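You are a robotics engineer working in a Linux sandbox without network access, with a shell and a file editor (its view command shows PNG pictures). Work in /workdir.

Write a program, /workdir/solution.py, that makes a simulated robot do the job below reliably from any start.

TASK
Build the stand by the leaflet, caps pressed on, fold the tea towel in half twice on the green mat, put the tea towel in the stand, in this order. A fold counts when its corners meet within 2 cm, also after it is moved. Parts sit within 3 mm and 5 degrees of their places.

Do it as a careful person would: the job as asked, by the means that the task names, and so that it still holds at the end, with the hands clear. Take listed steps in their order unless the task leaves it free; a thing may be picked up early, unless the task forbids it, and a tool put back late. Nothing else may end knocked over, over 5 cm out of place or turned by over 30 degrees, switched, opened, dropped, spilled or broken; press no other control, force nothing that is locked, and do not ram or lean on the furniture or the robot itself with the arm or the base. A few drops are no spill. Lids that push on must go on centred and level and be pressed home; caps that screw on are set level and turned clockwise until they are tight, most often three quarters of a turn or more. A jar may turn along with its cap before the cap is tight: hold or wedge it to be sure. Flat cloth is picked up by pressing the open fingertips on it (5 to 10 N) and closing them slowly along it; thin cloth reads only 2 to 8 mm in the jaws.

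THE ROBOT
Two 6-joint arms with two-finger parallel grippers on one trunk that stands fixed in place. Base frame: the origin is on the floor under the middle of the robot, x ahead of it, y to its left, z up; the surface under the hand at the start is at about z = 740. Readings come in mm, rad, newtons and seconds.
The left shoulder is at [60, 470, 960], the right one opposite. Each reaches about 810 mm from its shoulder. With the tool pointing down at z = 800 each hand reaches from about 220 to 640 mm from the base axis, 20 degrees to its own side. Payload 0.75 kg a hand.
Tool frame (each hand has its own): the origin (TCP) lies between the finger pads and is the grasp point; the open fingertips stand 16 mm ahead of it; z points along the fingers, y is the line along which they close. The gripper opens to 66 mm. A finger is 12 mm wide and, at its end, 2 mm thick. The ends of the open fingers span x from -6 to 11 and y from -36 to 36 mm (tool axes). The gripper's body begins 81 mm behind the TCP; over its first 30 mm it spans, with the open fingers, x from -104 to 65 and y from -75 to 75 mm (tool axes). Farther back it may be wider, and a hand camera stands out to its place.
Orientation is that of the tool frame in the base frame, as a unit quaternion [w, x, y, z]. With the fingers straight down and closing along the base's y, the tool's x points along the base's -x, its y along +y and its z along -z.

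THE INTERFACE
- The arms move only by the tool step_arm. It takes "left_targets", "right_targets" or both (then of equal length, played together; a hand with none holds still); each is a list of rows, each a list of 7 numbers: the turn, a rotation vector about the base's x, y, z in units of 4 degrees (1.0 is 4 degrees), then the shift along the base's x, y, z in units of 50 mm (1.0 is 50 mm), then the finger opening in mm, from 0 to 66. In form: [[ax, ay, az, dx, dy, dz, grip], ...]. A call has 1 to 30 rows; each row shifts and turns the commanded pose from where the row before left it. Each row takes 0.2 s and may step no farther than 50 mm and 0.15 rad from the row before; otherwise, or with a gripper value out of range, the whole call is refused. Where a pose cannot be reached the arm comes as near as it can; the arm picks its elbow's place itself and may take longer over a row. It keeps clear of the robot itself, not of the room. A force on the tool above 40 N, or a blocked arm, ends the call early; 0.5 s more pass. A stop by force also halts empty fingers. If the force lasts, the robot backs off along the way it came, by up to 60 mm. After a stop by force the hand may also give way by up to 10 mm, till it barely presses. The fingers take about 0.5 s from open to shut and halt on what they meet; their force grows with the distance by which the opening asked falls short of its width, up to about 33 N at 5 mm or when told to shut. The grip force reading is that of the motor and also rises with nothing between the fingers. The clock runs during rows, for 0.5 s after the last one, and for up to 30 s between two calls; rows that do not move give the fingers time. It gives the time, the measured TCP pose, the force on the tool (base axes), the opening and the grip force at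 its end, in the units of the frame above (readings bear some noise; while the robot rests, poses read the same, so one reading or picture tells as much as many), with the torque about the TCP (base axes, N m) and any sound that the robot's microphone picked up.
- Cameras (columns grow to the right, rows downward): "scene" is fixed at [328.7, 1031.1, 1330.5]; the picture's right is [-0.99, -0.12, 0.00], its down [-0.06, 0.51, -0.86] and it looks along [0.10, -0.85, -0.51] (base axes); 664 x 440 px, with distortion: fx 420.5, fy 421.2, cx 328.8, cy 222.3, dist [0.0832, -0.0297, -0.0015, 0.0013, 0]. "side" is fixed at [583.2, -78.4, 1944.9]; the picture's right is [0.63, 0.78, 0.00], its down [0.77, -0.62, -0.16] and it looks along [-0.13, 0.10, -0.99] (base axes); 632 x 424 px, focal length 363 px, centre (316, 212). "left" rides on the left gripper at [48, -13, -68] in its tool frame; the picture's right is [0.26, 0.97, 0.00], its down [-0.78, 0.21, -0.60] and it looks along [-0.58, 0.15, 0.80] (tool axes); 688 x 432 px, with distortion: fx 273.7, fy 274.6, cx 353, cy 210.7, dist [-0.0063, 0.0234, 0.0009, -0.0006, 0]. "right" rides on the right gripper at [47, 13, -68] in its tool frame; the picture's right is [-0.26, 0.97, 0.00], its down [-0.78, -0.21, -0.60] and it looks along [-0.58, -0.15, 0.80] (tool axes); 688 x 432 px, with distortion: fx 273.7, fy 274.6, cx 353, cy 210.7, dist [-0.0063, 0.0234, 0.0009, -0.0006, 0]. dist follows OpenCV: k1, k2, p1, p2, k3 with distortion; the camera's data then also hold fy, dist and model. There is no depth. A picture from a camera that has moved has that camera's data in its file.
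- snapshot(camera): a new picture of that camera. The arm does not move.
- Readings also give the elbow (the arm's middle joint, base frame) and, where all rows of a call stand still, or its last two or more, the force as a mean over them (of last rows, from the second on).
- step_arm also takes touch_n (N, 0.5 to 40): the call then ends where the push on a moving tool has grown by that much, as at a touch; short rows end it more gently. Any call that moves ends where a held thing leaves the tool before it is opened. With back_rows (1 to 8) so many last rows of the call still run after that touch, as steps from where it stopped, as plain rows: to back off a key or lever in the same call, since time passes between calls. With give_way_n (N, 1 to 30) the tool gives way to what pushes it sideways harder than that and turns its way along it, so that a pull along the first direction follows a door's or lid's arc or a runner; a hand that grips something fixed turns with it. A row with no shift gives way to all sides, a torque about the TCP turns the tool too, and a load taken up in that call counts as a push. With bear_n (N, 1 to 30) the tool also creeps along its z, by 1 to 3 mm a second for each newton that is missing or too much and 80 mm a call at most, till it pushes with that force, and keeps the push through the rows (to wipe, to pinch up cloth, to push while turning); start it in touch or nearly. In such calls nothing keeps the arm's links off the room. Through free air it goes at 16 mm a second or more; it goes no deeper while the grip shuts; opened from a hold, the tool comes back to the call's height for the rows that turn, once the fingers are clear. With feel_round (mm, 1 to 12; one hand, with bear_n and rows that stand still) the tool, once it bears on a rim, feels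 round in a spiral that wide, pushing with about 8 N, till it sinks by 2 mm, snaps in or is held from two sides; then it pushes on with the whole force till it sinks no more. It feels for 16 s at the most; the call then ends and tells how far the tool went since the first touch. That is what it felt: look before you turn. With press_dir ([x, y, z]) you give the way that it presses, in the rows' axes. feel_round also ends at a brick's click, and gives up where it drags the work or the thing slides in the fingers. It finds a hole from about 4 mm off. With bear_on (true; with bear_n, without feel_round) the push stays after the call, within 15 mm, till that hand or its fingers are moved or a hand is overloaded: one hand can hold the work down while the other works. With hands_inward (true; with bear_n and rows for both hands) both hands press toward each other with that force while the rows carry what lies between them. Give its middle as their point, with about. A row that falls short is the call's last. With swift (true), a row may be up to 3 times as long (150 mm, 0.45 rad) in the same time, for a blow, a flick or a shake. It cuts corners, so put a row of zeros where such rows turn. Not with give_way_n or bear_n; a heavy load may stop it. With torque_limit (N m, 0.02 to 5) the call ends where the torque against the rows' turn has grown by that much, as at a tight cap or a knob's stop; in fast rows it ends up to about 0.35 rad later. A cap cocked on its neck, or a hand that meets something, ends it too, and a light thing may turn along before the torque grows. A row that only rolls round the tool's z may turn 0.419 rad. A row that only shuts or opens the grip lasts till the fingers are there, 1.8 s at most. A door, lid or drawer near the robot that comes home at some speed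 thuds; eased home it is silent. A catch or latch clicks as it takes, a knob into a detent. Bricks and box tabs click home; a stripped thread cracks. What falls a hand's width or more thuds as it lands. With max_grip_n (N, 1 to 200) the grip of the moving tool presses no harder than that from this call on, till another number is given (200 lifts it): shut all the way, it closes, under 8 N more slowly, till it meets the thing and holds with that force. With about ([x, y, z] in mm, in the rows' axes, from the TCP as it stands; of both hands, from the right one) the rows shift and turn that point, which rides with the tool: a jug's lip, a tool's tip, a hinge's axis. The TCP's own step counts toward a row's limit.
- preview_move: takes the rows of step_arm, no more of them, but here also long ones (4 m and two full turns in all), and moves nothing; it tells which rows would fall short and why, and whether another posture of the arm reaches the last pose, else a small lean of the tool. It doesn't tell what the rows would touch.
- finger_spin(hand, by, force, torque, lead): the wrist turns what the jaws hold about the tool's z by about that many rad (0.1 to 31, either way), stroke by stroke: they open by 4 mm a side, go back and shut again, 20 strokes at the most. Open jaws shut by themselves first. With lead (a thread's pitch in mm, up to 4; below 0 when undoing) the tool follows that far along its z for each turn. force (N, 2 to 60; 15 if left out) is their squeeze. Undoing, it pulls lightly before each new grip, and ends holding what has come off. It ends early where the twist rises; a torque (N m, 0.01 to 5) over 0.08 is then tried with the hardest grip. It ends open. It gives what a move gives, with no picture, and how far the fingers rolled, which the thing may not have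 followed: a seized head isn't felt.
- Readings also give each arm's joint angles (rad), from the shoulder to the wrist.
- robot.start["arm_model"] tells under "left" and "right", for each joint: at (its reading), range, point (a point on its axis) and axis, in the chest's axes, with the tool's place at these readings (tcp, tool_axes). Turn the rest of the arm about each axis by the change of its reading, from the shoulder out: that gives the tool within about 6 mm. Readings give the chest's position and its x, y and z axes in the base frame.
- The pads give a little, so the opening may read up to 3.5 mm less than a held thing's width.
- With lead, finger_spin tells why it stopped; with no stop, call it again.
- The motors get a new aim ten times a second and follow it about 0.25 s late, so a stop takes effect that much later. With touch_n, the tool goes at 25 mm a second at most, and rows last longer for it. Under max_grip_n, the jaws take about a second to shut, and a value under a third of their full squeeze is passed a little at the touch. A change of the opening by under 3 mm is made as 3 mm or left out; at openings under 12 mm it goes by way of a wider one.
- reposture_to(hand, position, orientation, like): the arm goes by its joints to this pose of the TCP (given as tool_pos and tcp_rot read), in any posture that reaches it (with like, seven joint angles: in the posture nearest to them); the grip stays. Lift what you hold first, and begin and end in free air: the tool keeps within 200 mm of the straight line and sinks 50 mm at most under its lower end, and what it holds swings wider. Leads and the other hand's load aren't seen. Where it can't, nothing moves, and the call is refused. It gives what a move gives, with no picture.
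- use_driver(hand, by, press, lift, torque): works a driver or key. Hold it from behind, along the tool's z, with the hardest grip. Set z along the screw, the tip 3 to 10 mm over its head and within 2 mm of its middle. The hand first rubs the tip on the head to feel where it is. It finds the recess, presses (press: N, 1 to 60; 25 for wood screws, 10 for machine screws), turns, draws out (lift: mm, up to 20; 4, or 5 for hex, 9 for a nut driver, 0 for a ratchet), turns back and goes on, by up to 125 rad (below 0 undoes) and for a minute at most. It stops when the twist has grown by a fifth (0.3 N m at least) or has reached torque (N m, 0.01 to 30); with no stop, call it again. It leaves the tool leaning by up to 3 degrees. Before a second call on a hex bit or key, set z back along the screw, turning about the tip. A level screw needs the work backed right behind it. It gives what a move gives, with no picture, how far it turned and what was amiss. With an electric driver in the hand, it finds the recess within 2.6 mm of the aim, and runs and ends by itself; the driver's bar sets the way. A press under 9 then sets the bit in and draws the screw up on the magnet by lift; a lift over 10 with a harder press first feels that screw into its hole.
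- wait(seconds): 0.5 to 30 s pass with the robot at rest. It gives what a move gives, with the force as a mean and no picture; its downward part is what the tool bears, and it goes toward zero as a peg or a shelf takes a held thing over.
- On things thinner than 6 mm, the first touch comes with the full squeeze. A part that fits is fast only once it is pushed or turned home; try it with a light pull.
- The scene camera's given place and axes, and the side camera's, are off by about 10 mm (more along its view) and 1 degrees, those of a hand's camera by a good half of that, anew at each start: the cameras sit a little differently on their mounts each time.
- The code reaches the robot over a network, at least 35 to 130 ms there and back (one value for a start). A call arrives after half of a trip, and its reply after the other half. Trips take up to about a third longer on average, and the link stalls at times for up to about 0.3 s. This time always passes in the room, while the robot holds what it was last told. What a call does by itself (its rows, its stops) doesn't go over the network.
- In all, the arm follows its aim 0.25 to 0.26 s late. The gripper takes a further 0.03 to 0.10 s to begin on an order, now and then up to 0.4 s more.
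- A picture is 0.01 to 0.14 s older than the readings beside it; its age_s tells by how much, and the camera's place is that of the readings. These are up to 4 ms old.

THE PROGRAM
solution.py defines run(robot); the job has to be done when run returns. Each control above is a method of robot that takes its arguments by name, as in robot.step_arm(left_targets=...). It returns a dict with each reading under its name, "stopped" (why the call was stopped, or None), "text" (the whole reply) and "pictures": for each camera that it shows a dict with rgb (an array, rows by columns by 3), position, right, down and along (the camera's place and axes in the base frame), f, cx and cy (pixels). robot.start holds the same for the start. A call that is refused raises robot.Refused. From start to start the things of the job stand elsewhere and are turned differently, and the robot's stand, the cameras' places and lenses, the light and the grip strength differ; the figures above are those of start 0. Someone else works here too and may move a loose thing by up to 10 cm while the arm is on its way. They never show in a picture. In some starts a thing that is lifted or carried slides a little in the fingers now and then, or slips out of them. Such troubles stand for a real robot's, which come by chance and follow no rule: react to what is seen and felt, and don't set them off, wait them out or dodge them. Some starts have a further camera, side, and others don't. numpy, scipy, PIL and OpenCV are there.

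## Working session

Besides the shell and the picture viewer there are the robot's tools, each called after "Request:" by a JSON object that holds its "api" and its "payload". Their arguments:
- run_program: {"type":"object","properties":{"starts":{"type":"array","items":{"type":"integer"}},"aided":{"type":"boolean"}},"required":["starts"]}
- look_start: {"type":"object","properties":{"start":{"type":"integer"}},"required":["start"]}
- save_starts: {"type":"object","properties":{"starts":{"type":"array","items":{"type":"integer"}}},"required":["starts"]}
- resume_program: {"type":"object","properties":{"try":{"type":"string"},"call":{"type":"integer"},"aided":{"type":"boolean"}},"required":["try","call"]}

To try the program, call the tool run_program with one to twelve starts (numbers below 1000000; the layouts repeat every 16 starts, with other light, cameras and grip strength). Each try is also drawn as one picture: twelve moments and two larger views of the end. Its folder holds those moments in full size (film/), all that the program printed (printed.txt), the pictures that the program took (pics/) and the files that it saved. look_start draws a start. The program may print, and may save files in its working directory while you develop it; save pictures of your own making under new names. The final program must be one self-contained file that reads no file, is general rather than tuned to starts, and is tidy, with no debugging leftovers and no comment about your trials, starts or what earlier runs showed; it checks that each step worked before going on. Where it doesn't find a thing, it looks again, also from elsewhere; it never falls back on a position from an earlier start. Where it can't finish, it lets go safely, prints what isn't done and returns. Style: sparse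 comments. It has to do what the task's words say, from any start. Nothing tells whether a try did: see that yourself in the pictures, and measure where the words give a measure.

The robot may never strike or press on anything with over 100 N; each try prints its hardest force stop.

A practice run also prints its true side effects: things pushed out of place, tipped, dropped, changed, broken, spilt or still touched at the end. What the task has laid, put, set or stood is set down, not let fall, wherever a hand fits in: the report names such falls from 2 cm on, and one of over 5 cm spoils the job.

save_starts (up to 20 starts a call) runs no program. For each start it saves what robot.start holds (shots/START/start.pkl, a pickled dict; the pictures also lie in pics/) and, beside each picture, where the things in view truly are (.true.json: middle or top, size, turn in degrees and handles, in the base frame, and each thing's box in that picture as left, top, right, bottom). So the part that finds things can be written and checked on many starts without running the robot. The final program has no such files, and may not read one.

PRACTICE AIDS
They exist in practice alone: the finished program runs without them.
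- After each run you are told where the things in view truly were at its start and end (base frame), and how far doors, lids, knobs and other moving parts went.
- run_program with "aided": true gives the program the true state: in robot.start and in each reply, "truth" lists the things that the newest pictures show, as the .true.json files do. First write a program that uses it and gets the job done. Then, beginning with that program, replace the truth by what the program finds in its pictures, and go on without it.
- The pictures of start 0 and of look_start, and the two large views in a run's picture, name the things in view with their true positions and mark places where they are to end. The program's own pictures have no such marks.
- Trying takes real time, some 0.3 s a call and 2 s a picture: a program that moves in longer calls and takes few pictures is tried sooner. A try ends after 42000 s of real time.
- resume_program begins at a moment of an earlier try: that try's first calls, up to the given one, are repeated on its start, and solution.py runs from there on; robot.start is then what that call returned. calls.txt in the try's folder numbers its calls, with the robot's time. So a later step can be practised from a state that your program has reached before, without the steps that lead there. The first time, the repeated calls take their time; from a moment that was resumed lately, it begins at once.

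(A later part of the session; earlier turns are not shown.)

View /workdir/view/b.png

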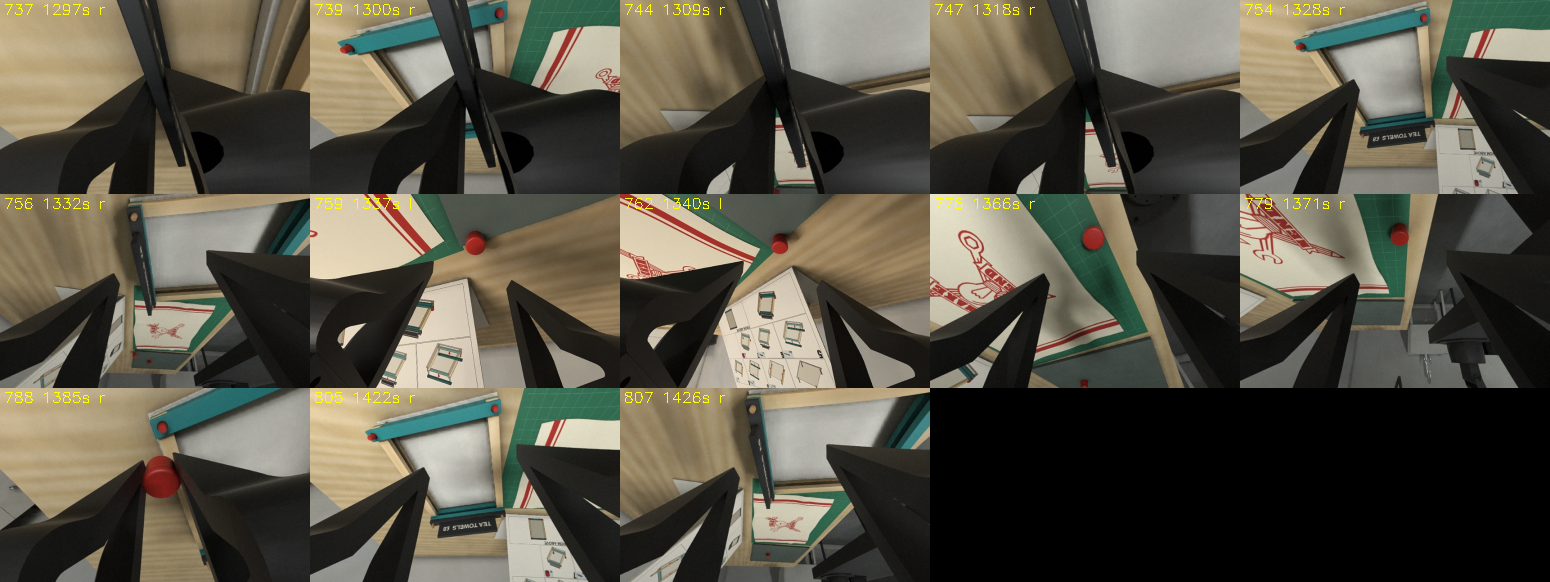

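View /workdir/view/a.png

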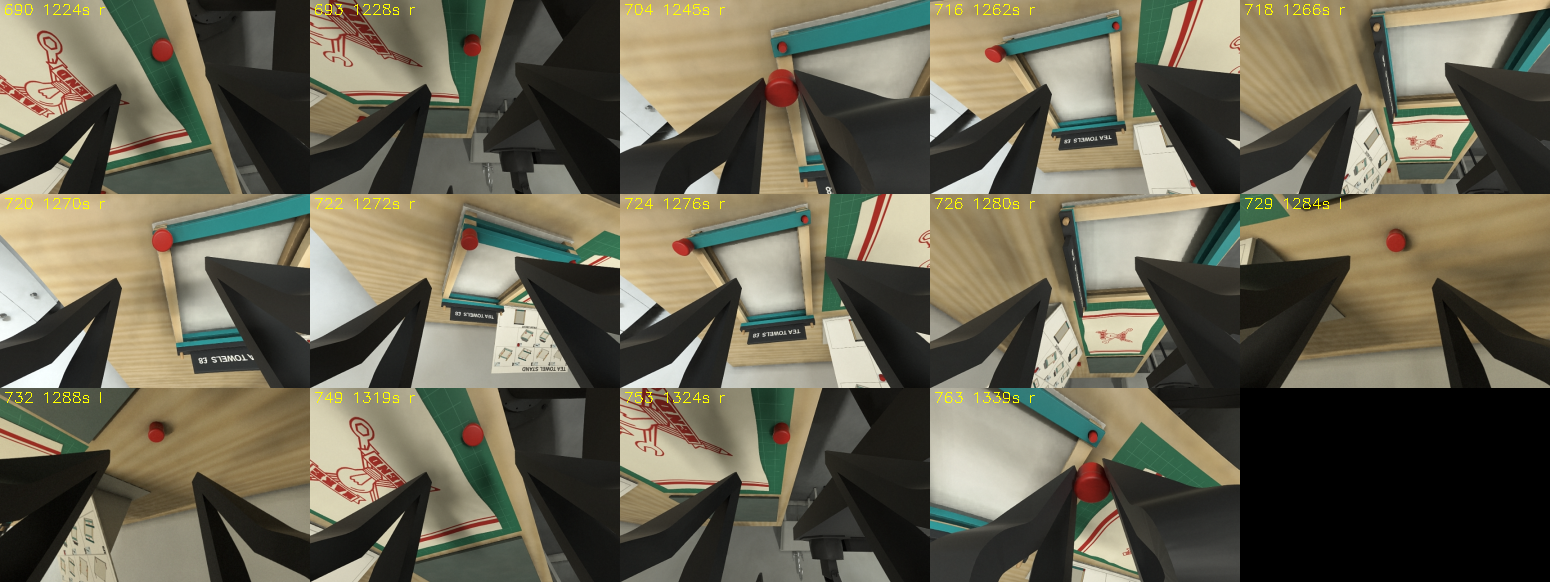

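```bash
cd /workdir; f(){ sed -n $2,$3p runs/162_start$1/calls.txt | awk '{printf "%s:%s%s ",$1,$2,substr($4,1,2)}'; echo; }; f 361 779 806; f 362 753 787; f 362 693 716; sed -n 1,2p runs/162_start361/calls.txt; cat dev/e66.py; cat dev/devtools.py; sed -n 150,313p src/b_arm.py
```

```text
779:1370.6sn 780:1372.1st 781:1375.1st 782:1376.3st 783:1377.3st 784:1378.3st 785:1380.5st 786:1381.3re 787:1385.3st 788:1385.4sn 789:1386.6st 790:1388.2st 791:1389.9st 792:1391.5st 793:1393.1st 794:1394.7st 795:1396.3st 796:1397.9st 797:1399.5st 798:1401.3st 799:1415.7st 800:1416.5re 801:1417.5st 802:1418.7st 803:1419.8st 804:1422.0st 805:1422.1sn 806:1426.1st 
753:1323.6sn 754:1325.2st 755:1328.2st 756:1329.2st 757:1330.2st 758:1331.4st 759:1332.4st 760:1333.8st 761:1336.0st 762:1338.9st 763:1339.0sn 764:1340.2st 765:1341.8st 766:1343.5st 767:1345.1st 768:1346.7st 769:1348.3st 770:1349.9st 771:1351.5st 772:1353.1st 773:1354.8st 774:1356.4st 775:1358.0st 776:1359.6st 777:1361.2st 778:1362.8st 779:1364.6st 780:1382.0st 781:1383.0st 782:1384.2st 783:1385.4st 784:1386.3re 785:1388.7st 786:1388.8sn 787:1392.7st 
693:1227.7sn 694:1229.3st 695:1232.3st 696:1233.3st 697:1234.3st 698:1235.5st 699:1236.5st 700:1237.6st 701:1239.8st 702:1240.6re 703:1244.7st 704:1244.7sn 705:1246.1st 706:1247.7st 707:1249.3st 708:1250.9st 709:1252.8st 710:1255.3st 711:1256.1re 712:1257.1st 713:1258.5st 714:1259.7st 715:1261.9st 716:1262.0sn 
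1 2.0 s reposture_to
2 3.8 s reposture_to
FROM = (144, 'smoothing the hem')
def run(robot):
    try:
        run, tag = FROM
        call = [int(l.split(' t ')[0].split()[-1]) for l in open(f'/workdir/runs/{run:03d}_start{start_number()}/log.txt') if l.startswith('CHECKPOINT ' + tag)][0]
        job = restored(Job, robot, run, call)
        for arm in job.arms: job.aim_at(arm, arm.aim)
        steps = job.steps()
        job.work(steps[[name for name, _ in steps].index(tag) + 1:] + [('final', lambda: (peek(job, 'final'), None)[1])])
    except Exception:
        say(traceback.format_exc())
def watch(rig, arm, target, heading, distance, tilt):
    rig.travel(arm, view_pose(arm, target, heading, distance, 10, tilt), opening=66)
    rig.watcher = arm.name

def peek(rig, tag, cams=('scene',)):
    cams = ([rig.watcher] if getattr(rig, 'watcher', None) else []) + list(cams)
    for c in cams:
        r = rig.robot.snapshot(camera=c); rig.calls += 1
        keep('peek', tag, c, packed(r['pictures'][c]['rgb']))
    rig.truth = r.get('truth')
    for t in rig.truth or []:
        if t['name'] == 'tea towel':
            c = np.array(t['own_corners'])
            f = lambda v: str(np.round(v).astype(int).tolist()).replace(' ', '')
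            say('PEEK', rig.calls, tag, f(c), 'gaps', f(c[3] - c[0]), f(c[2] - c[1]), *(['second', f(c[0] - c[1]), f(c[3] - c[2]), 'worst', round(max(norm(a - b) for a in c for b in c))] if norm(c[0] - c[1]) < 100 else []))
            return np.array(t['own_corners'])

def run_number():
    import os
    return int(os.path.basename(os.getcwd()).split('_')[0])

def start_number():
    import os
    return int(os.path.basename(os.getcwd()).split('start')[1].split('_')[0])

def checkpoint(job, tag):
    state = {k: v for k, v in vars(job).items() if k not in ('robot', 'reply', 'left', 'right', 'arms', 'built', 'slats', 'truth')}
    state.update(built=len(job.built), left=vars(job.left), right=vars(job.right))
    pickle.dump(state, open(f'state_{job.calls}.pkl', 'wb')); say('CHECKPOINT', tag, job.calls, 't', job.clock)

def restored(cls, robot, run, call):
    class R:
        start = pickle.load(open(f'/workdir/shots/{start_number() % 16}/start.pkl', 'rb'))
    job = cls(R); job.robot = robot
    state = pickle.load(open(f'/workdir/runs/{run:03d}_start{start_number()}/state_{call}.pkl', 'rb'))
    for arm in job.arms: vars(arm).update(state.pop(arm.name))
    vars(job).update(state); job.built = LEAFLET[:job.built]
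    return job
            for arm, path in aims.items():
                poses = [arm.fk(q) for q in [arm.aim] + path[part]]
                rows[arm.name + '_targets'] = [
                    [*(deg(turn_of(b @ inverse(a))) / 4).tolist(), *((b - a)[:3, 3] / 50).tolist(), float(width)]
                    for a, b, width in zip(poses, poses[1:], widths[arm][part])]
                arm.aim, arm.grip, arm.steps = path[part][-1], widths[arm][part][-1], arm.steps + 1
            reply = self.note(self.robot.step_arm(**rows, **options))
            keep('step', self.calls, [(a.name, a.aim.copy(), a.read.copy(), a.force, np.array(reply[a.name + '_moment']), reply.get(a.name + '_mean force'), a.slack.copy()) for a in aims])  #dev
            stopped = reply['stopped'] or ('out of reach' if 'out of reach' in reply['text'] else None)
            if stopped: say('   STOP', stopped, [l for l in reply['text'].split('\n') if 'reach' in l])  #dev
            slip = re.search(r'row (\d+).*left the tool', stopped or '')
            for arm in aims if stopped else ():
                arm.aim, arm.steps = arm.read, np.inf
            if slip and grips:
                # Cloth that shifts between moving jaws counts as lost.
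                first += int(slip[1])
                for arm in aims:
                    arm.grip = widths[arm][first - 1]
                    self.aim_at(arm, aims[arm][first - 1])
            elif stopped:
                for arm in aims:
                    self.resync(arm, arm.pose)
                return stopped
            else:
                first += 30
        return None

    @staticmethod
    def eased(paths, speed):
        """The places on the paths, counted in poses, of rows that ease in and out."""
        spans = np.max([[max(norm((b - a)[:3, 3]), 270 * norm(turn_of(b @ inverse(a))), 1e-3)
                         for a, b in zip(path, path[1:])] for path in paths], axis=0)
        marks, steps = np.r_[0, np.cumsum(spans)], []
        while sum(steps) < marks[-1]:
            steps.insert(0, min(0.2 * speed, 6.0 * 2 ** min(len(steps), 4)))
        if len(steps) > 3:
            steps = [steps[0] / 2] + steps
        return np.interp(np.cumsum(steps) / sum(steps) * marks[-1], marks, np.arange(len(marks)))

    def follow(self, paths, speed=180.0, pressing=False, push=None, **options):
        """Moves along {arm: [pose, ...]} together, at no speed a row to each pose. push is {arm: the force to exert}."""
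        paths = {arm: [arm.goal] + path for arm, path in paths.items()}
        count = len(next(iter(paths.values())))
        places = self.eased(paths.values(), speed) if speed else range(1, count)
        aims, slacks = {}, {}
        for arm, path in paths.items():
            aims[arm] = []
            last, slack = arm.reading_for(path[0]), arm.slack
            for place in places:
                k = min(int(place), count - 2)
                pose = blend(path[k], path[k + 1], place - k)
                q = arm.reading_for(pose)
                if arm.margin(pose) < min(-0.06, arm.margin(path[0]) - 0.01) or abs(q[5] - last[5]) > 1:
                    raise Trouble(f'the {arm.name} arm cannot reach {pose[:3, 3].round()}')
                torque = arm.torques(q, push[arm]) if push else np.zeros(6)
                slack = np.clip(slack + (q - last) / rad(0.1), -1, 1)
                slack[1:3] = np.where(np.abs(torque) > 0.3, np.sign(torque), slack)[1:3]
                if pressing:
                    slack[1] = max(slack[1], 0.3)
                last = q
                aims[arm].append(q + GIVE * torque - arm.lag(q, slack))
            slacks[arm] = slack
        aims = self.within_limits(aims)
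        for arm, path in paths.items():
            arm.goal, arm.slack = path[-1], slacks[arm]
        return self.send(aims, **options)

    @staticmethod
    def within_limits(aims):
        """Splits the rows that would step too far."""
        out = {arm: [] for arm in aims}
        for row in zip(*aims.values()):
            lasts = [out[arm][-1] if out[arm] else arm.aim for arm in aims]
            pairs = [(arm.fk(a), arm.fk(b)) for arm, a, b in zip(aims, lasts, row)]
            parts = int(max(max(norm((b - a)[:3, 3]) / 47, norm(turn_of(b @ inverse(a))) / 0.143) for a, b in pairs)) + 1
            for arm, a, b in zip(aims, lasts, row):
                out[arm] += [a + (b - a) * (k + 1) / parts for k in range(parts)]
        return out

    def move(self, arm, *poses, speed=180.0):
        """A free move; a wide turn of the wrist goes the way that its joint allows."""
        if arm.steps > 10 and arm.goal[2, 3] > TABLE + 120:
            self.aim_at(arm, arm.aim)
        path = [arm.goal]
        for pose in poses:
            start, roll = path[-1], (arm.ik(path[-1])[5], arm.ik(pose)[5])
            if abs(roll[1] - roll[0]) > 1.5:
                for share in (0.25, 0.5, 0.75):
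                    fingers = unit(start[:3, 2] + share * (pose[:3, 2] - start[:3, 2]))
                    axes = spin(np.cross(start[:3, 2], fingers)) @ start[:3, :3]
                    q = arm.ik(frame(blend(start, pose, share)[:3, 3], axes))
                    path.append(arm.fk(np.r_[q[:5], roll[0] + share * (roll[1] - roll[0])]))
            path.append(pose)
        self.move_together({arm: path[1:]}, speed)

    def move_together(self, paths, speed=180.0, **options):
        stopped = self.follow(paths, speed, **options)
        if stopped:
            raise Trouble(f'a move was stopped: {stopped}')

    def settle(self, *arms, within=1.0, tries=5):
        """Works off what friction left of the way to the goal."""
        for _ in range(tries):
            aims = {}
            for arm in arms:
                miss = arm.goal @ inverse(arm.pose)
                if max(norm((arm.goal - arm.pose)[:3, 3]), 130 * norm(turn_of(miss))) < within:
                    continue
                q = arm.reading_for(arm.goal)
                due = np.abs(q - arm.read) > within * rad([0.055, 0.055, 0.08, 0.15, 0.15, 0.2])
                way = np.sign(q - arm.read)
                onward = due & (way * arm.slack > 0.99)
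                arm.slack = np.where(due, way, arm.slack)
                aim = np.where(onward, arm.aim + q - arm.read, np.where(due, q - arm.lag(q, 0.85 * arm.slack), arm.aim))
                aims[arm] = [(arm.aim + aim) / 2, aim]
            if not aims or self.send(aims):
                break
            say('      settle', *[np.r_[(a.goal - a.pose)[:3, 3], deg(turn_of(a.goal @ inverse(a.pose)))] for a in aims])  #dev

    def home_in(self, arm, pose, within):
        """Comes down onto pose again and again, each time with only the joints that are still off."""
        want = arm.reading_for(pose)
        out, radius = toward(want[0]), norm((pose[:3, 3] - arm.shoulder)[:2])
        away = rad([0.6, -1.2, -1.3, 0.8, 2.5, 1.0])
        lag, back = arm.lag(want, -np.sign(away)), arm.lag(want, np.sign(away))
        moving, count, still = np.ones(6, bool), np.zeros(6), arm.aim
        for attempt in range(14):
            rows = [want + away - back] * 2 + [want + share * away - lag for share in (0.5, 0.15, 0)]
            if self.send({arm: [np.where(moving, row, still) for row in rows]}):
                raise Trouble('the hand was stopped above the stand')
            count += moving
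            lag += moving * (arm.read - arm.aim - lag) / np.minimum(count, 3)
            still = arm.aim.copy()
            still[SIDEWAYS] = (arm.read - (lag + back) / 2)[SIDEWAYS]
            miss, turn = apply(pose, TIP * UP) - apply(arm.pose, TIP * UP), turn_of(pose @ inverse(arm.pose))[2]
            allowed = within * (1 + 0.08 * attempt)
            swing = miss @ np.cross(UP, out)
            moving[0] = abs(swing) > allowed
            moving[[1, 2, 4]] = abs(miss @ out) > 1.3 * allowed or abs(miss[2]) > 2
            want[0] = arm.read[0] + moving[0] * swing / radius
            twist = turn - (want[0] - arm.read[0])
            moving[3], moving[5] = False, 130 * abs(twist) > allowed
            want[5] = arm.read[5] - twist
            say('      home', np.array([miss @ out, swing, miss[2], deg(turn)]), moving.astype(int))  #dev
            if not moving.any():
                break
        arm.goal, arm.slack = arm.pose, -np.sign(away)
        arm.slack[SIDEWAYS] = 0
        return still - arm.read

    def jaws(self, arm, opening, rows=1, **options):
        arm.grip = opening
        self.send({arm: [arm.aim] * rows}, **options)
        return arm.opening

    def shoot(self, arm):
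        reply = self.robot.snapshot(camera=arm.name); picture = reply['pictures'][arm.name]; self.truth = reply.get('truth')  #dev
        tag = [f.name for f in traceback.extract_stack() if f.name not in ('shoot', 'look', '<listcomp>')][-1]  #dev
        tag = {'measure_layers': 'open', 'find_stowed': 'stowed', 'prepare': 'cal', 'measure': 'bar', 'take_closed_corner': 'closed'}.get(tag, tag)  #dev
        say('   shot', self.calls + 1, arm.name, tag, 't', self.clock, arm.pose[:3, 3])  #dev
        self.calls += 1  #dev
        keep('shot', self.calls, tag, arm.name, {**picture, 'rgb': packed(picture['rgb']), 'tint': arm.tint}, arm.errors.copy(), arm.mount, arm.opening, self.truth)  #dev
        return Shot(picture, arm)  #dev
        return Shot(self.robot.snapshot(camera=arm.name)['pictures'][arm.name], arm)
```

```bash
cd /workdir; sed -n 95,150p src/b_arm.py; cat > dev/e70.py <<'EOF'
def run(robot):
    try:
        class R:
            start = pickle.load(open(f'/workdir/shots/{start_number() % 16}/start.pkl', 'rb'))
        job = Job(R); job.robot = robot
        say(robot.start['text'])
        job.note(robot.wait(seconds=0.5))
        L, Rr = job.arms
        job.resync(L, L.pose)
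        spot = apply(Rr.pose, 20 * UP)
        watch(job, L, spot, L.natural_heading(spot), 260, 62)
        def caps(tag):
            peek(job, tag, ('right',)); say(tag, Rr.pose[:3, 3], Rr.opening, Rr.force, [t for t in job.truth if 'cap' in t['name'] or t['name'] == 'stand'])
        caps('before')
        r = job.note(robot.step_arm(right_targets=[[0] * 7] * 3, bear_n=8, feel_round=4, press_dir=[0, 0, -1]))
        say(r['text'])
        caps('after')
        job.note(robot.step_arm(right_targets=[[0] * 6 + [46]]))
        caps('open')
    except Exception:
        say(traceback.format_exc())
EOF
python3 dev/build.py dev/devtools.py dev/e70.py; grep -a -h CAPSUNK runs/1[456]?_start*/log.txt | tr -d '[]' | awk '{printf "%.0f/%.1f/%.1f ",$2,sqrt($3*$3+$4*$4),$5}' | tr ' ' '\n' | sort -n | tail -40 | tr '\n' ' '; grep -a -h CAPSUNK runs/1[456]?_start*/log.txt | wc -l
```

```text
        """The joint torques, in N m, with which the fingertips exert a force."""
        tip = apply(self.fk(q), TIP * UP)
        return np.array([(apply(self.fk(q + 1e-3 * joint), TIP * UP) - tip) @ force for joint in np.eye(6)])

    def natural_heading(self, point):
        return bearing(point - self.shoulder)


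def camera_pose(picture):
    axes = np.array([picture['right'], picture['down'], picture['along']], float).T
    return frame(picture['position'], Rotation.from_matrix(axes).as_matrix())


class Rig:
    """Moves the arms to true poses and takes pictures."""

    def __init__(self, robot):
        self.robot = robot
        self.left, self.right = Arm('left', robot.start), Arm('right', robot.start)
        self.arms = (self.left, self.right)
        self.snaps = 0
        self.clock = 0.0  #dev
        self.calls = 0  #dev
        self.truth = robot.start.get('truth')  #dev

    def note(self, reply):
        for arm in self.arms:
            arm.update(reply)
        self.snaps += bool(re.search(r'heard:.*snap', reply['text']))
        self.clock = reply['clock']  #dev
        self.calls += 1  #dev
        self.reply = reply  #dev
        for line in reply['text'].split('\n'):  #dev
            if 'sound' in line.lower() or 'heard' in line.lower(): say('   SOUND', self.calls, line)  #dev
        return reply

    def aim_at(self, arm, q):
        """Gives the arm an absolute aim: steps let its aim drift, and after a stop it is not known."""
        aim = arm.fk(q)
        x, y, z, w = Rotation.from_matrix(aim[:3, :3]).as_quat()
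        with contextlib.suppress(self.robot.Refused):
            self.note(self.robot.reposture_to(hand=arm.name, position=aim[:3, 3].tolist(), orientation=[w, x, y, z]))
            arm.aim, arm.steps = q, 0

    def resync(self, arm, pose):
        q = arm.reading_for(pose)
        arm.goal, arm.slack = pose, np.clip((q - arm.read) / rad(0.3), -1, 1)
        self.aim_at(arm, q - arm.lag(q, arm.slack))

    def send(self, aims, grips=None, **options):
        """Plays joint aims, {arm: [q, ...]}, ramping to any new grips; returns why it was stopped, if it was."""
        count, first = len(next(iter(aims.values()))), 0
        widths = {arm: np.linspace(arm.grip, (grips or {}).get(arm, arm.grip), count + 1)[1:] for arm in aims}
        while first < count:
            rows, part = {}, slice(first, first + 30)
            for arm, path in aims.items():
18/1.2/-7.1 18/1.2/-7.9 18/1.2/-7.9 18/1.2/-8.2 18/1.2/-8.4 18/1.2/-9.8 18/1.2/-9.9 18/1.3/-10.3 18/1.3/-4.2 18/1.4/-8.3 18/1.5/-7.5 18/1.5/-8.6 18/1.5/-9.8 18/1.5/-9.9 18/1.6/-10.4 18/1.6/-7.8 18/1.6/-9.8 18/1.7/-10.9 18/1.7/-9.8 18/1.8/-10.0 18/1.8/-11.4 18/1.8/-9.5 18/1.8/-9.9 18/1.9/-10.7 18/2.0/-10.1 18/2.1/-9.1 18/2.3/-10.4 18/2.5/-1.0 18/2.7/-9.5 18/2.9/-11.2 18/3.1/-11.2 18/3.3/-9.3 18/3.5/-10.5 18/4.8/-9.8 18/4.9/-9.1 18/5.6/-8.3 18/6.0/-7.4 18/6.7/-7.0 19/3.0/-10.2 19/6.8/-5.9 234
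```

Request:
{"api": "resume_program", "payload": {"try": "162_start362", "call": 779, "aided": true}}

```text
start 362: the program ran to its end; ended at 1387 s after 11 calls; force stops 0; side effects: stand cap1 on the floor; picture: runs/163_start362/film.png
truly, at the start (base frame, mm): stand middle [441.0, -409.0, 779.0], turned -89.0 degrees; long slat middle [285.0, 395.0, 754.0], turned -90.0 degrees; long slat middle [328.0, 395.0, 754.0], turned -90.0 degrees; long slat middle [371.0, 395.0, 754.0], turned -90.0 degrees; long slat middle [413.0, 395.0, 754.0], turned -90.0 degrees; short slat middle [456.0, 435.0, 754.0], turned -90.0 degrees; short slat middle [499.0, 435.0, 754.0], turned -90.0 degrees; short slat middle [630.0, 238.0, 753.0], turned -7.0 degrees; short slat middle [728.0, 476.0, 745.0], turned -80.0 degrees; price board middle [441.0, -409.0, 778.0], turned -89.0 degrees; dowel cap middle [480.0, 270.0, 758.0], turned -90.0 degrees; dowel cap middle [655.0, 333.0, 749.0], turned 128.0 degrees; tea towel middle [415.0, -22.0, 741.0], its own corners [[251.0, 170.0, 741.0], [294.0, -228.0, 741.0], [570.0, -210.0, 741.0], [528.0, 189.0, 741.0]], 100% lying open; green mat top [435.0, -20.0, 740.0], turned -90.0 degrees; stand top [441.0, -409.0, 752.0], turned -89.0 degrees; slat board middle [435.0, 395.0, 744.0], turned -90.0 degrees
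truly, at the end (base frame, mm): stand middle [439.0, -409.0, 779.0], turned -89.0 degrees; long slat middle [442.0, -509.0, 757.0], turned -179.0 degrees; long slat middle [437.0, -310.0, 757.0], turned -179.0 degrees; long slat middle [442.0, -510.0, 779.0], turned -179.0 degrees; long slat middle [437.0, -310.0, 779.0], turned -179.0 degrees; short slat middle [568.0, -407.0, 768.0], turned -89.0 degrees; short slat middle [310.0, -413.0, 768.0], turned -89.0 degrees; short slat middle [568.0, -406.0, 790.0], turned -89.0 degrees; short slat middle [309.0, -413.0, 790.0], turned -88.0 degrees; price board middle [569.0, -406.0, 822.0], turned -89.0 degrees; dowel cap middle [311.0, -512.0, 806.0], turned 170.0 degrees; dowel cap middle [239.0, -477.0, 752.0], turned -160.0 degrees; tea towel middle [447.0, -9.0, 741.0], its own corners [[301.0, 195.0, 741.0], [311.0, -205.0, 741.0], [587.0, -204.0, 741.0], [574.0, 193.0, 741.0]], 100% lying open; green mat top [435.0, -20.0, 740.0], turned -90.0 degrees; stand top [439.0, -409.0, 752.0], turned -89.0 degrees
```

```bash
cd /workdir; grep -a -v -E "^(left|chest|right_(elbow|joint|moment))" runs/163_start362/log.txt | cut -c1-700; cd dev; cat > t160.py <<'EOF'
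from lib import *
import sys
P=records(sys.argv[1],'peek'); P=sorted(P,key=lambda e:e[2])
grid([e[3][:260,200:500] for e in P],cols=max(len(P)//2,1),scale=1.6,labels=[e[1]+' '+e[2] for e in P])
EOF
python3 t160.py 163_start362
```

```text
clock: 1364.6
right_tool_pos: [301.9, -320.1, 828.9]
right_tcp_rot: [-0.003, -0.443, 0.896, -0.039]
right_contact_force: [0.8, 1.2, 0.6]
right_grip_width: 20.2
right_grasp_force: 21.6
right joints allow a turn about the tool's z of: [3.142, -2.793]
PEEK 5 before [[301,195,741],[311,-205,741],[587,-204,741],[574,193,741]] gaps [273,-2,0] [276,1,0]
before [ 301.9 -320.1  828.8] 20.2 [ 0.2 -0.5  0.2] [{'name': 'stand', 'centre': [439.0, -409.0, 779.0], 'size': [226.0, 286.0, 79.0], 'yaw': -89.0, 'tilt': 0, 'foot_top_z': [740.0, 819.0]}, {'name': 'dowel cap', 'centre': [311.0, -512.0, 806.0], 'size': [24.0, 24.0, 19.0], 'yaw': 170.0, 'tilt': 0, 'foot_top_z': [797.0, 816.0]}, {'name': 'dowel cap', 'centre': [302.0, -317.0, 822.0], 'size': [24.0, 24.0, 19.0], 'yaw': 58.0, 'tilt': 3, 'foot_top_z': [812.0, 833.0]}, {'name': 'stand', 'top': [439.0, -409.0, 752.0], 'size': [180.0, 240.0], 'yaw': -89.0}]
clock: 1385.8
right_tool_pos: [298.2, -323.7, 811.5]
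right_tcp_rot: [-0.01, -0.437, 0.898, -0.041]
right_contact_force: [0.2, 0.6, 1.7]
right_mean force: [-1.41, 0.08, 8.82]
right_grip_width: 19.6
right_grasp_force: 21.7
right joints allow a turn about the tool's z of: [3.142, -2.793]
the right tool went since the first touch: [-4.2, -4.2, -12.0]
stopped in row 3 (right hand): it sank and bears again, or is held from two sides; the commanded pose is now the measured one
PEEK 8 after [[301,195,741],[311,-205,741],[587,-204,741],[574,193,741]] gaps [273,-2,0] [276,1,0]
after [ 298.2 -323.7  811.5] 19.6 [0.2 0.6 1.7] [{'name': 'stand', 'centre': [439.0, -409.0, 779.0], 'size': [226.0, 286.0, 79.0], 'yaw': -89.0, 'tilt': 0, 'foot_top_z': [740.0, 819.0]}, {'name': 'dowel cap', 'centre': [311.0, -512.0, 806.0], 'size': [24.0, 24.0, 19.0], 'yaw': 170.0, 'tilt': 0, 'foot_top_z': [797.0, 816.0]}, {'name': 'dowel cap', 'centre': [296.0, -323.0, 810.0], 'size': [24.0, 24.0, 19.0], 'yaw': 73.0, 'tilt': 41, 'foot_top_z': [793.0, 828.0]}, {'name': 'stand', 'top': [439.0, -409.0, 752.0], 'size': [180.0, 240.0], 'yaw': -89.0}]
PEEK 11 open [[301,195,741],[311,-205,741],[587,-204,741],[574,193,741]] gaps [273,-2,0] [276,1,0]
open [ 298.3 -322.9  811.7] 45.5 [ 0.5  1.3 -0.7] [{'name': 'stand', 'centre': [439.0, -409.0, 779.0], 'size': [226.0, 286.0, 79.0], 'yaw': -89.0, 'tilt': 0, 'foot_top_z': [740.0, 819.0]}, {'name': 'dowel cap', 'centre': [311.0, -512.0, 806.0], 'size': [24.0, 24.0, 19.0], 'yaw': 170.0, 'tilt': 0, 'foot_top_z': [797.0, 816.0]}, {'name': 'dowel cap', 'centre': [242.0, -482.0, 753.0], 'size': [24.0, 24.0, 19.0], 'yaw': 164.0, 'tilt': 104, 'foot_top_z': [735.0, 771.0]}, {'name': 'stand', 'top': [439.0, -409.0, 752.0], 'size': [180.0, 240.0], 'yaw': -89.0}]
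```

```bash
cd /workdir; grep -a "right_joint" runs/163_start362/log.txt; sed -n 1,95p src/b_arm.py | grep -v "^$" | sed -n 1,90p | grep -n -A14 "def update\|def lag\|def reading_for" | cut -d- -f2- | head -50; cd dev; cat > t161.py <<'EOF'
# recomputes over_dowel for a final-build run: t161.py RUN_startS call sx sy yaw seat
from lib import *
import sys,json,glob
d='/workdir/runs/'+sys.argv[1]; S0=start(0)
snaps=[int(l.split()[0]) for l in open(d+'/calls.txt') if 'snapshot' in l]
P=[p for p in sorted(glob.glob(d+'/pics/*.png'),key=lambda p:int(p.split('/')[-1].split('_')[0])) if not p.split('/')[-1].startswith('000')]
arms={h:Arm(h,S0) for h in ('left','right')}
def shot(p,op=66):
    a=arms[p.split('_')[-1][:-4]]; a.opening=op
    return Shot({**json.load(open(p[:-3]+'json')),'rgb':cv2.imread(p)[...,::-1].copy()},a)
sol.say=lambda *a: print(*a)
print(calibrate(list(arms.values()),[shot(p) for p in P[:18]],MIDDLE))
pickle.dump({h:vars(a) for h,a in arms.items()},open(d+'/arms.pkl','wb'))
EOF
time python3 t161.py 162_start362; python3 t161.py 162_start361
```

```text
right_joint angles: [0.607, 0.099, 0.0, 2.318, -0.11, 0.745, -0.23]
right_joint angles: [0.607, 0.147, 0.0, 2.339, -0.124, 0.695, -0.202]
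25:    def update(self, reply):
        w, x, y, z = reply[self.name + '_tcp_rot']
        axes = Rotation.from_quat([x, y, z, w]).as_matrix()
        self.read = self.ik(frame(reply[self.name + '_tool_pos'], axes))
        self.opening = reply[self.name + '_grip_width']
        self.force = np.array(reply[self.name + '_contact_force'])
    def fk(self, q):
        upper = rz(q[0]) @ ry(q[1])
        fore = upper @ ry(q[2])
        axes = fore @ rz(q[3]) @ ry(q[4]) @ rz(q[5])
        return frame(self.shoulder + upper @ UPPER_ARM + FOREARM * fore[:, 2] + HAND * axes[:, 2], axes)
    def ik(self, pose):
        wrist = pose[:3, 3] - HAND * pose[:3, 2] - self.shoulder
        upper, crook = norm(UPPER_ARM), np.arctan2(UPPER_ARM[0], UPPER_ARM[2])
        bend = np.arccos(np.clip((wrist @ wrist - upper ** 2 - FOREARM ** 2) / (2 * upper * FOREARM), -1, 1))
-
70:    def reading_for(self, pose):
        q = self.ik(pose)
        return q - self.offsets(q)
73:    def lag(self, q, slack):
        """How far the joints rest from their aim after moving in the directions slack (-1 to 1)."""
        load = self.load(q)
        return SAG * load - slack * (FRICTION + LOAD_FRICTION * np.abs(load))
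    def torques(self, q, force):
        """The joint torques, in N m, with which the fingertips exert a force."""
cal left [-0.15  0.25 -0.18  0.9  -0.17 -0.74  0.23  2.3   0.65 -0.75  0.21 -0.04  0.01  0.01  0.11 -0.07]
cal right [-1.35  0.05 -0.21  4.11 -0.42  0.79  1.21 -1.41  3.87  0.27 -0.18  0.04  0.02 -0.    0.07 -0.22]
cal pairs 5386 misfit 0.24208028459488407 [658 656 657 657 622 640  68 640 599 640 640 635 566 640 640 552 640 622]
0.24208028459488407
cal left [ 0.07 -0.13 -0.18 -1.63  0.71  3.07  5.88 -3.76 -6.62  0.25 -0.04  0.1   0.01  0.01  0.09  0.08]
cal right [-2.48 -0.51  0.3   4.55  3.09 -2.56 -3.   -2.53  4.49  0.08 -0.55 -0.06  0.01  0.    0.01 -0.18]
cal pairs 4676 misfit 0.231196697832478 [640 638 339 593 636 621 337 598 553 624 531 397 606 575 540  16 605 503]
0.231196697832478
real	0m4.475s
user	0m7.005s
sys	0m0.200s
```

```bash
cd /workdir/dev; cat >> t161.py <<'EOF'
if len(sys.argv)>2:
    a=arms['right']; call=int(sys.argv[2]); s=shot(P[snaps.index(call)],20.2)
    top=np.array([*map(float,sys.argv[3:5]),BASE+RED_TOP])
    stub,ov=match(STUB,frame(top),[s],[red_near(s,top-5*UP,16)],[2,2,0,0]); print('stub',stub[:3,3],ov)
    cap=frame(apply(s.tool,[0,0,14]))
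    seen,cv=match(CAP,cap,[s],[red_near(s,cap[:3,3],15)],[1,1,0,0]); print('in hand',(inverse(s.tool)@seen)[:3,3],cv)
    seen,cv=match(CAP,cap,[s],[red_near(s,cap[:3,3],15)],[1,1,1,0]); print('in hand, z free',(inverse(s.tool)@seen)[:3,3],cv)
    if len(sys.argv)>5:
        v=list(map(float,sys.argv[5:])); a.update({'right_tool_pos':v[:3],'right_tcp_rot':v[3:],'right_grip_width':20,'right_contact_force':[0,0,0]})
        print('tool',a.pose[:3,3],a.pose[:3,2],'cap',apply(a.pose,(inverse(s.tool)@seen)[:3,3]),'q',a.read,'margin',a.margin(a.pose))
EOF
python3 t161.py 162_start362 763 307 -311 301.9 -320.1 828.9 -0.003 -0.443 0.896 -0.039 | tail -4; python3 t161.py 162_start362 704 311 -512 | tail -3; python3 t161.py 162_start361 788 395 -511 | tail -3; grep -n "^JOINT\|^SAG\|^FRICTION\|^SIDEWAYS\|^GIVE\|^LOAD" ../src/b_arm.py; grep -a -h "      home" ../runs/160_start323/log.txt | tail -8; grep -a -h "touch" ../runs/1[56]?_start*/log.txt | tr -d '[]' | awk '{printf "%.1f/%.1f/%.0f\n",sqrt($2*$2+$3*$3),$4,$7}' | sort -n | tail -12 | tr '\n' ' '
```

```text
stub [ 308.1 -310.8  807. ] 0.9258373205741627
in hand [-7.69 -1.03 13.41] 0.8784662045060658
in hand, z free [-3.39  0.27  7.48] 0.9733996539792388
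tool [ 302.08 -316.33  829.23] [ 0.01 -0.03 -1.  ] cap [ 304.23 -313.86  821.69] q [ 0.61  0.1   2.32 -0.11  0.74 -0.23] margin 0.5875736274988884
stub [ 313.2 -510.   807. ] 0.9389312977099237
in hand [-2.19  0.35 13.85] 0.9816425120772947
in hand, z free [-1.74  0.35 13.23] 0.9905865314989138
stub [ 395. -511.  807.] 0.0
in hand [-5.96 -0.58 13.57] 0.8592666005946482
in hand, z free [-3.07  0.22  7.17] 0.9625371655104064
8:SIDEWAYS = [0, 3, 5]
9:JOINT_LOW = np.array([-2.0, -1.6, 0.45, -2.6, 0.15, -2.9])
10:JOINT_HIGH = np.array([2.0, 1.17, 2.95, 2.6, 2.1, 2.9])
11:FRICTION, LOAD_FRICTION = rad([0.33, 0.1, 0.38, 0.15, 0.1, 0.2]), rad([0, 0.08, 0, 0, 0, 0])
12:SAG = rad([0.0, 0.13, 0.085, 0.0, 0.0, 0.0])
13:GIVE = rad([0.25, 0.25, 0.25, 0.8, 0.6, 0.8])
      home [-0.83 -0.65 -1.13 -0.01] [1 1 1 0 1 0]
      home [-0.02 -0.61  0.27  0.02] [0 0 0 0 0 0]
      home [1.66 0.01 0.51 0.22] [0 1 1 0 1 1]
      home [-0.73  0.25 -0.75 -0.06] [0 1 1 0 1 0]
      home [-0.26  0.74 -0.3  -0.26] [1 0 0 0 0 1]
      home [ 0.76 -0.54  0.87  0.22] [0 0 0 0 0 0]
      home [1.12 0.38 1.11 0.  ] [0 1 1 0 1 0]
      home [-0.25  0.22 -0.78 -0.17] [0 0 0 0 0 0]
1.1/0.9/2 1.1/1.3/2 1.1/2.0/1 1.1/2.2/2 1.2/-0.9/1 1.2/1.0/7 1.2/1.3/2 1.3/0.9/4 1.4/0.9/1 1.6/0.2/2 2.0/1.3/5 3.3/3.9/16 
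```

```bash
cd /workdir/dev; cat > t162.py <<'EOF'
from lib import *
import sys,glob
from multiprocessing import Pool
cv2.setNumThreads(1)
def one(d):
    out=[]
    try: E=[e for e in raw_records(d) if e[0]=='shot' and e[2]=='over_dowel']
    except Exception: return out
    for e in E:
        s=shot_of(e); cap=frame(apply(s.tool,[-1,0,14]))
        blob=[red_near(s,cap[:3,3],18)]
        a,ca=match(CAP,cap,[s],blob,[1,1,0,0])
        opts=[match(CAP,raised(a,z)@frame(z*(s.camera[:3,3]-a[:3,3])*[1,1,0]/(s.camera[2,3]-a[2,3])),[s],blob,[1,1,0,0]) for z in np.arange(-6,10.1,1)]
        b,cb=max(opts,key=lambda o:o[1])
        T=[t for t in e[8] or [] if 'cap' in t['name'] and t['centre'][2]>830]; st=[t for t in e[8] or [] if t['name']=='stand' and 'centre' in t]
        tr=''
        if T and st:
            P=frame(at_height(np.array(st[0]['centre']),BASE),rz(rad(st[0]['yaw']+90))); tops=apply(P,[at_height(x,RED_TOP) for x in CAP_SEATS]); top=tops[norm(tops-cap[:3,3],axis=1).argmin()]
            c=[r for r in find_holes.__globals__['itertools'].product((-8,0,8),repeat=2)]
            stub,ov=max((match(STUB,frame(top+[x,y,0]),[s],[red_near(s,top+[x,y,-5],12)],[2,2,0,0]) for x,y in c),key=lambda o:o[1])
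            rel=np.array(T[0]['centre'])-top; R=s.tool[:3,:3]
            out.append((d[-12:],ca,cb,(b-a)[2,3],*(((a-stub)[:3,3]-rel)@R),*(((b-stub)[:3,3]-rel)@R)))
    return out
with Pool(2) as P: R=sum(P.map(one,sorted(sum((glob.glob(f'/workdir/runs/{r}_start*') for r in sys.argv[1:]),[]))),[])
A=np.array([r[1:] for r in R]); print(len(A)); print('mean',A.mean(0)); print('sd  ',A.std(0)); print('min ',A.min(0)); print('max ',A.max(0))
for r in sorted(R,key=lambda r:r[1]-r[2])[:7]: print(r[0],np.array(r[1:]))
EOF
time OMP_NUM_THREADS=1 python3 t162.py 158 159 160
```

```text
53
mean [ 0.94  0.96  2.08 -1.72 -0.03  1.33 -0.41  0.17 -0.65]
sd   [0.05 0.05 1.94 1.11 0.74 1.5  1.02 0.73 1.8 ]
min  [ 0.78  0.81 -1.   -4.05 -2.1  -1.87 -2.08 -1.76 -8.66]
max  [ 0.98  0.99 10.    0.59  1.5   5.03  3.31  1.61  2.2 ]
159_start329 [ 0.92  0.98  6.   -3.8  -2.07  4.79  0.57 -0.86 -0.88]
160_start349 [ 0.81  0.86  7.   -2.29  0.64  1.45  1.47  1.36 -5.27]
160_start332 [ 0.95  0.99  4.   -0.61  0.19  3.88  1.47  0.73  0.03]
159_start329 [ 0.95  0.99  3.   -2.3  -0.5  -0.71 -0.33 -0.16 -3.57]
160_start328 [ 0.95  0.98  3.   -1.35  0.07  2.04  0.55  0.04 -0.83]
159_start322 [ 0.95  0.99  3.   -1.67  0.6   0.38  0.5   1.13 -2.46]
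160_start327 [ 0.94  0.97  3.   -3.44 -0.59  1.88 -1.05 -0.1  -0.95]
real	0m9.645s
user	0m11.446s
sys	0m1.132s
```

```bash
cd /workdir && cat > /tmp/e.py <<'EOF'
exec(open('dev/ed.py').read())
sub('src/e_find.py',('''def find_mat(shots):''','''def held_cap(shot, held):
    """The pose of the cap in the hand, where it may have slid from held, and how well it fits."""
    cap = shot.tool @ held
    blobs, ray = [red_near(shot, cap[:3, 3], 18)], unit((shot.camera - cap)[:3, 3])
    options = [match(CAP, shifted(cap, nearer * ray), [shot], blobs, [1, 1, 0, 0]) for nearer in np.arange(-6, 13, 1.5)]
    return max(options, key=lambda option: option[1] - 0.003 * abs((option[0] - cap)[2, 3]))


def find_mat(shots):'''))
between('src/g_build.py','    def over_dowel(','    def cap_sits(','''    def over_dowel(self, seat, held):
        """The top of that seat's dowel, and the tool's pose in which the held cap stands on it."""
        arm = self.right
        for again in (False, True):
            if again:
                self.measure_stand()
            top = apply(self.stand, at_height(seat, RED_TOP))
            heading = arm.natural_heading(top)
            shot = self.look(arm, top, heading, 125, 14, 10)
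            stub, overlap = match(STUB, frame(top), [shot], [red_near(shot, top - 5 * UP, 12)], [2, 2, 0, 0])
            if overlap > 0.7:
                break
        cap, covers = held_cap(shot, held)
        say('STUB', stub[:3, 3] - top, overlap, 'in hand', (inverse(shot.tool @ held) @ cap)[:3, 3], covers)  #dev
        if overlap < 0.7 or covers < 0.8 or norm((cap - shot.tool @ held)[:2, 3]) > 5:
            raise Trouble('a cap or its dowel is not where it was')
        place = frame(stub[:3, 3] + CAP_HEIGHT / 2 * UP, rz(heading - arm.side * CAMERA_TURN))
        return stub[:3, 3], place @ inverse(cap) @ shot.tool

    def set_cap(self, seat):
        """Fetches a cap and feels it onto its dowel. It is only let go once it has sunk, and not beside the dowel."""
        arm = self.right
        held = self.take_upright_cap(arm, self.upright_cap(arm, self.pass_cap()))
        self.lift_inward(arm)
        for _ in range(3):
            top, aim = self.over_dowel(seat, held)
            self.move(arm, raised(aim, 22))
            bias = self.home_in(arm, raised(aim, 5), within=0.5)
            self.sink(arm, [raised(arm.goal, -4)], bias, 1.0)
            say('   touch', (arm.pose - aim)[:3, 3], arm.force); t = self.clock  #dev
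            self.send({arm: [arm.aim] * 3}, bear_n=8, feel_round=4, press_dir=[0, 0, -1])
            cap, covers = held_cap(self.shoot(arm), held)
            say('CAPSUNK', self.clock - t, (arm.pose - aim)[:3, 3], arm.opening, 'seen', cap[:3, 3] - top, covers, [(t['centre'], t['tilt']) for t in self.truth or [] if 'cap' in t['name'] and norm(t['centre'] - top) < 40])  #dev
            sunk = (arm.pose - aim)[2, 3] < -5 and norm(cap[:2, 3] - top[:2]) < 7 and covers > 0.75
            if sunk or self.snaps > len(self.capped):
                self.let_go(arm, 24)
                self.measure_stand()
                return
            self.move(arm, raised(arm.goal, 40), speed=60)
            self.resync(arm, arm.goal)
        raise Trouble('a cap does not go on its dowel')

''')
EOF
python3 /tmp/e.py; cd dev; cat >> t161.py <<'EOF'
    held=inverse(s.tool)@frame(apply(s.tool,[-1,0,13])); c,cv=held_cap(s,held); print('held_cap',(inverse(s.tool)@c)[:3,3],cv)
    if len(sys.argv)>5:
        ims=[]
        for e,v in zip([e for e in records('163_start362','peek') if e[2]=='right'],(v,[298.2,-323.7,811.5,-0.01,-0.437,0.898,-0.041])):
            a.update({'right_tool_pos':v[:3],'right_tcp_rot':v[3:],'right_grip_width':20,'right_contact_force':[0,0,0]})
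            cam=a.fk(a.read)@a.mount; j=json.load(open(P[-1][:-3]+'json')); j=json.load(open(P[snaps.index(call)][:-3]+'json'))
            q=Shot({**j,'position':cam[:3,3],'right':cam[:3,0],'down':cam[:3,1],'along':cam[:3,2],'rgb':e[3]},a)
            c,cv=held_cap(q,held); print(e[1],c[:3,3]-stub[:3,3],cv)
EOF
python3 t161.py 162_start362 763 307 -311 301.9 -320.1 828.9 -0.003 -0.443 0.896 -0.039 | tail -3;  python3 t161.py 162_start361 788 395 -511 | tail -1
```

```text
held_cap [-2.51  0.02  6.3 ] 0.9894305435720449
before [-3.81 -3.66 15.52] 0.9864894312486381
after [-6.39 -8.3  -1.92] 0.9847209920283436
held_cap [-1.57  0.41  4.93] 0.9903921568627451
```

```bash
cd /workdir/dev; cat > t163.py <<'EOF'
import sys
args=sys.argv[2:]; sys.argv=sys.argv[:2]; exec(open('t161.py').read())
for k in range(0,len(args),2):
    S=[shot(P[snaps.index(int(c))]) for c in args[k:k+2]]; f=find_caps(S[:1],(230,-120),(400,120),TABLE+10); print(f); p,o=cap_pose(S,f[0]); print(p[:3,3],p[:3,2],o)
EOF
python3 t163.py 162_start362 690 693 749 753 | tail -6;  python3 t163.py 162_start361 776 779 | tail -3; grep -a -h "^STUB" ../runs/1[456]?_start*/log.txt | tr -d '[]' | awk '{printf "%.1f/%.1f/%.2f\n",$8,$9,$11}' | sort -n | awk 'NR<14{printf "%s ",$0} END{print NR}'
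```

```text
[array([279.46,  -0.89, 750.  ])]
   cap [0.94 0.92 0.83 0.88 0.88 0.86 0.88 0.88] [0.98 0.9  0.83 0.88 0.88 0.86 0.87 0.87]
[278.71  -1.79 749.55] [0. 0. 1.] 0.9413230002767783
[array([279.38,  -2.79, 750.  ])]
   cap [0.94 0.92 0.83 0.88 0.88 0.86 0.88 0.88] [0.98 0.89 0.83 0.88 0.88 0.86 0.87 0.87]
[278.93  -3.24 748.65] [0. 0. 1.] 0.9435347261434218
[array([323.24,  -0.56, 750.  ])]
   cap [0.94 0.91 0.82 0.87 0.87 0.87 0.87 0.87] [0.98 0.89 0.82 0.86 0.86 0.88 0.88 0.88]
[322.64  -1.76 749.85] [0. 0. 1.] 0.9445178335535006
-4.5/0.1/0.93 -2.6/0.7/0.85 -2.5/1.3/0.93 -2.2/1.1/0.92 -1.9/-0.3/0.98 -1.8/-0.7/0.97 -1.7/0.7/0.95 -1.4/0.7/0.96 -1.4/0.9/0.86 -1.1/-0.1/0.97 -1.1/-0.2/0.85 -1.1/-0.6/0.97 -1.1/0.1/0.94 236
```

```bash
cd /workdir; sed -i 's/np.arange(-6, 13, 1.5)/np.arange(-9, 13, 1.5)/' src/e_find.py; sed -i 's/norm(cap\[:2, 3\] - top\[:2\]) < 7/norm(cap[:2, 3] - top[:2]) < 6/' src/g_build.py; cd dev; cat > /tmp/v.py <<'EOF'
import sys,glob,cv2
sys.path.insert(0,'/workdir/dev')
from lib import grid
d='/workdir/runs/162_start363'
snaps=[int(l.split()[0]) for l in open(d+'/calls.txt') if 'snapshot' in l]
P=[p for p in sorted(glob.glob(d+'/pics/*.png'),key=lambda p:int(p.split('/')[-1].split('_')[0])) if not p.split('/')[-1].startswith('000')]
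g=lambda c:cv2.imread(P[snaps.index(c)])[...,::-1]
f=cv2.imread(glob.glob(d+'/film/10_*')[0])[...,::-1]; print(f.shape); H,W=f.shape[:2]
grid([g(753)[130:400,60:420],g(769)[130:400,60:420],g(805)[:270,20:380],cv2.resize(f[int(H*.15):int(H*.75),int(W*.25):int(W*.75)],(360,270))],cols=2,scale=2)
EOF
python3 /tmp/v.py
```

```text
(400, 640, 3)
```

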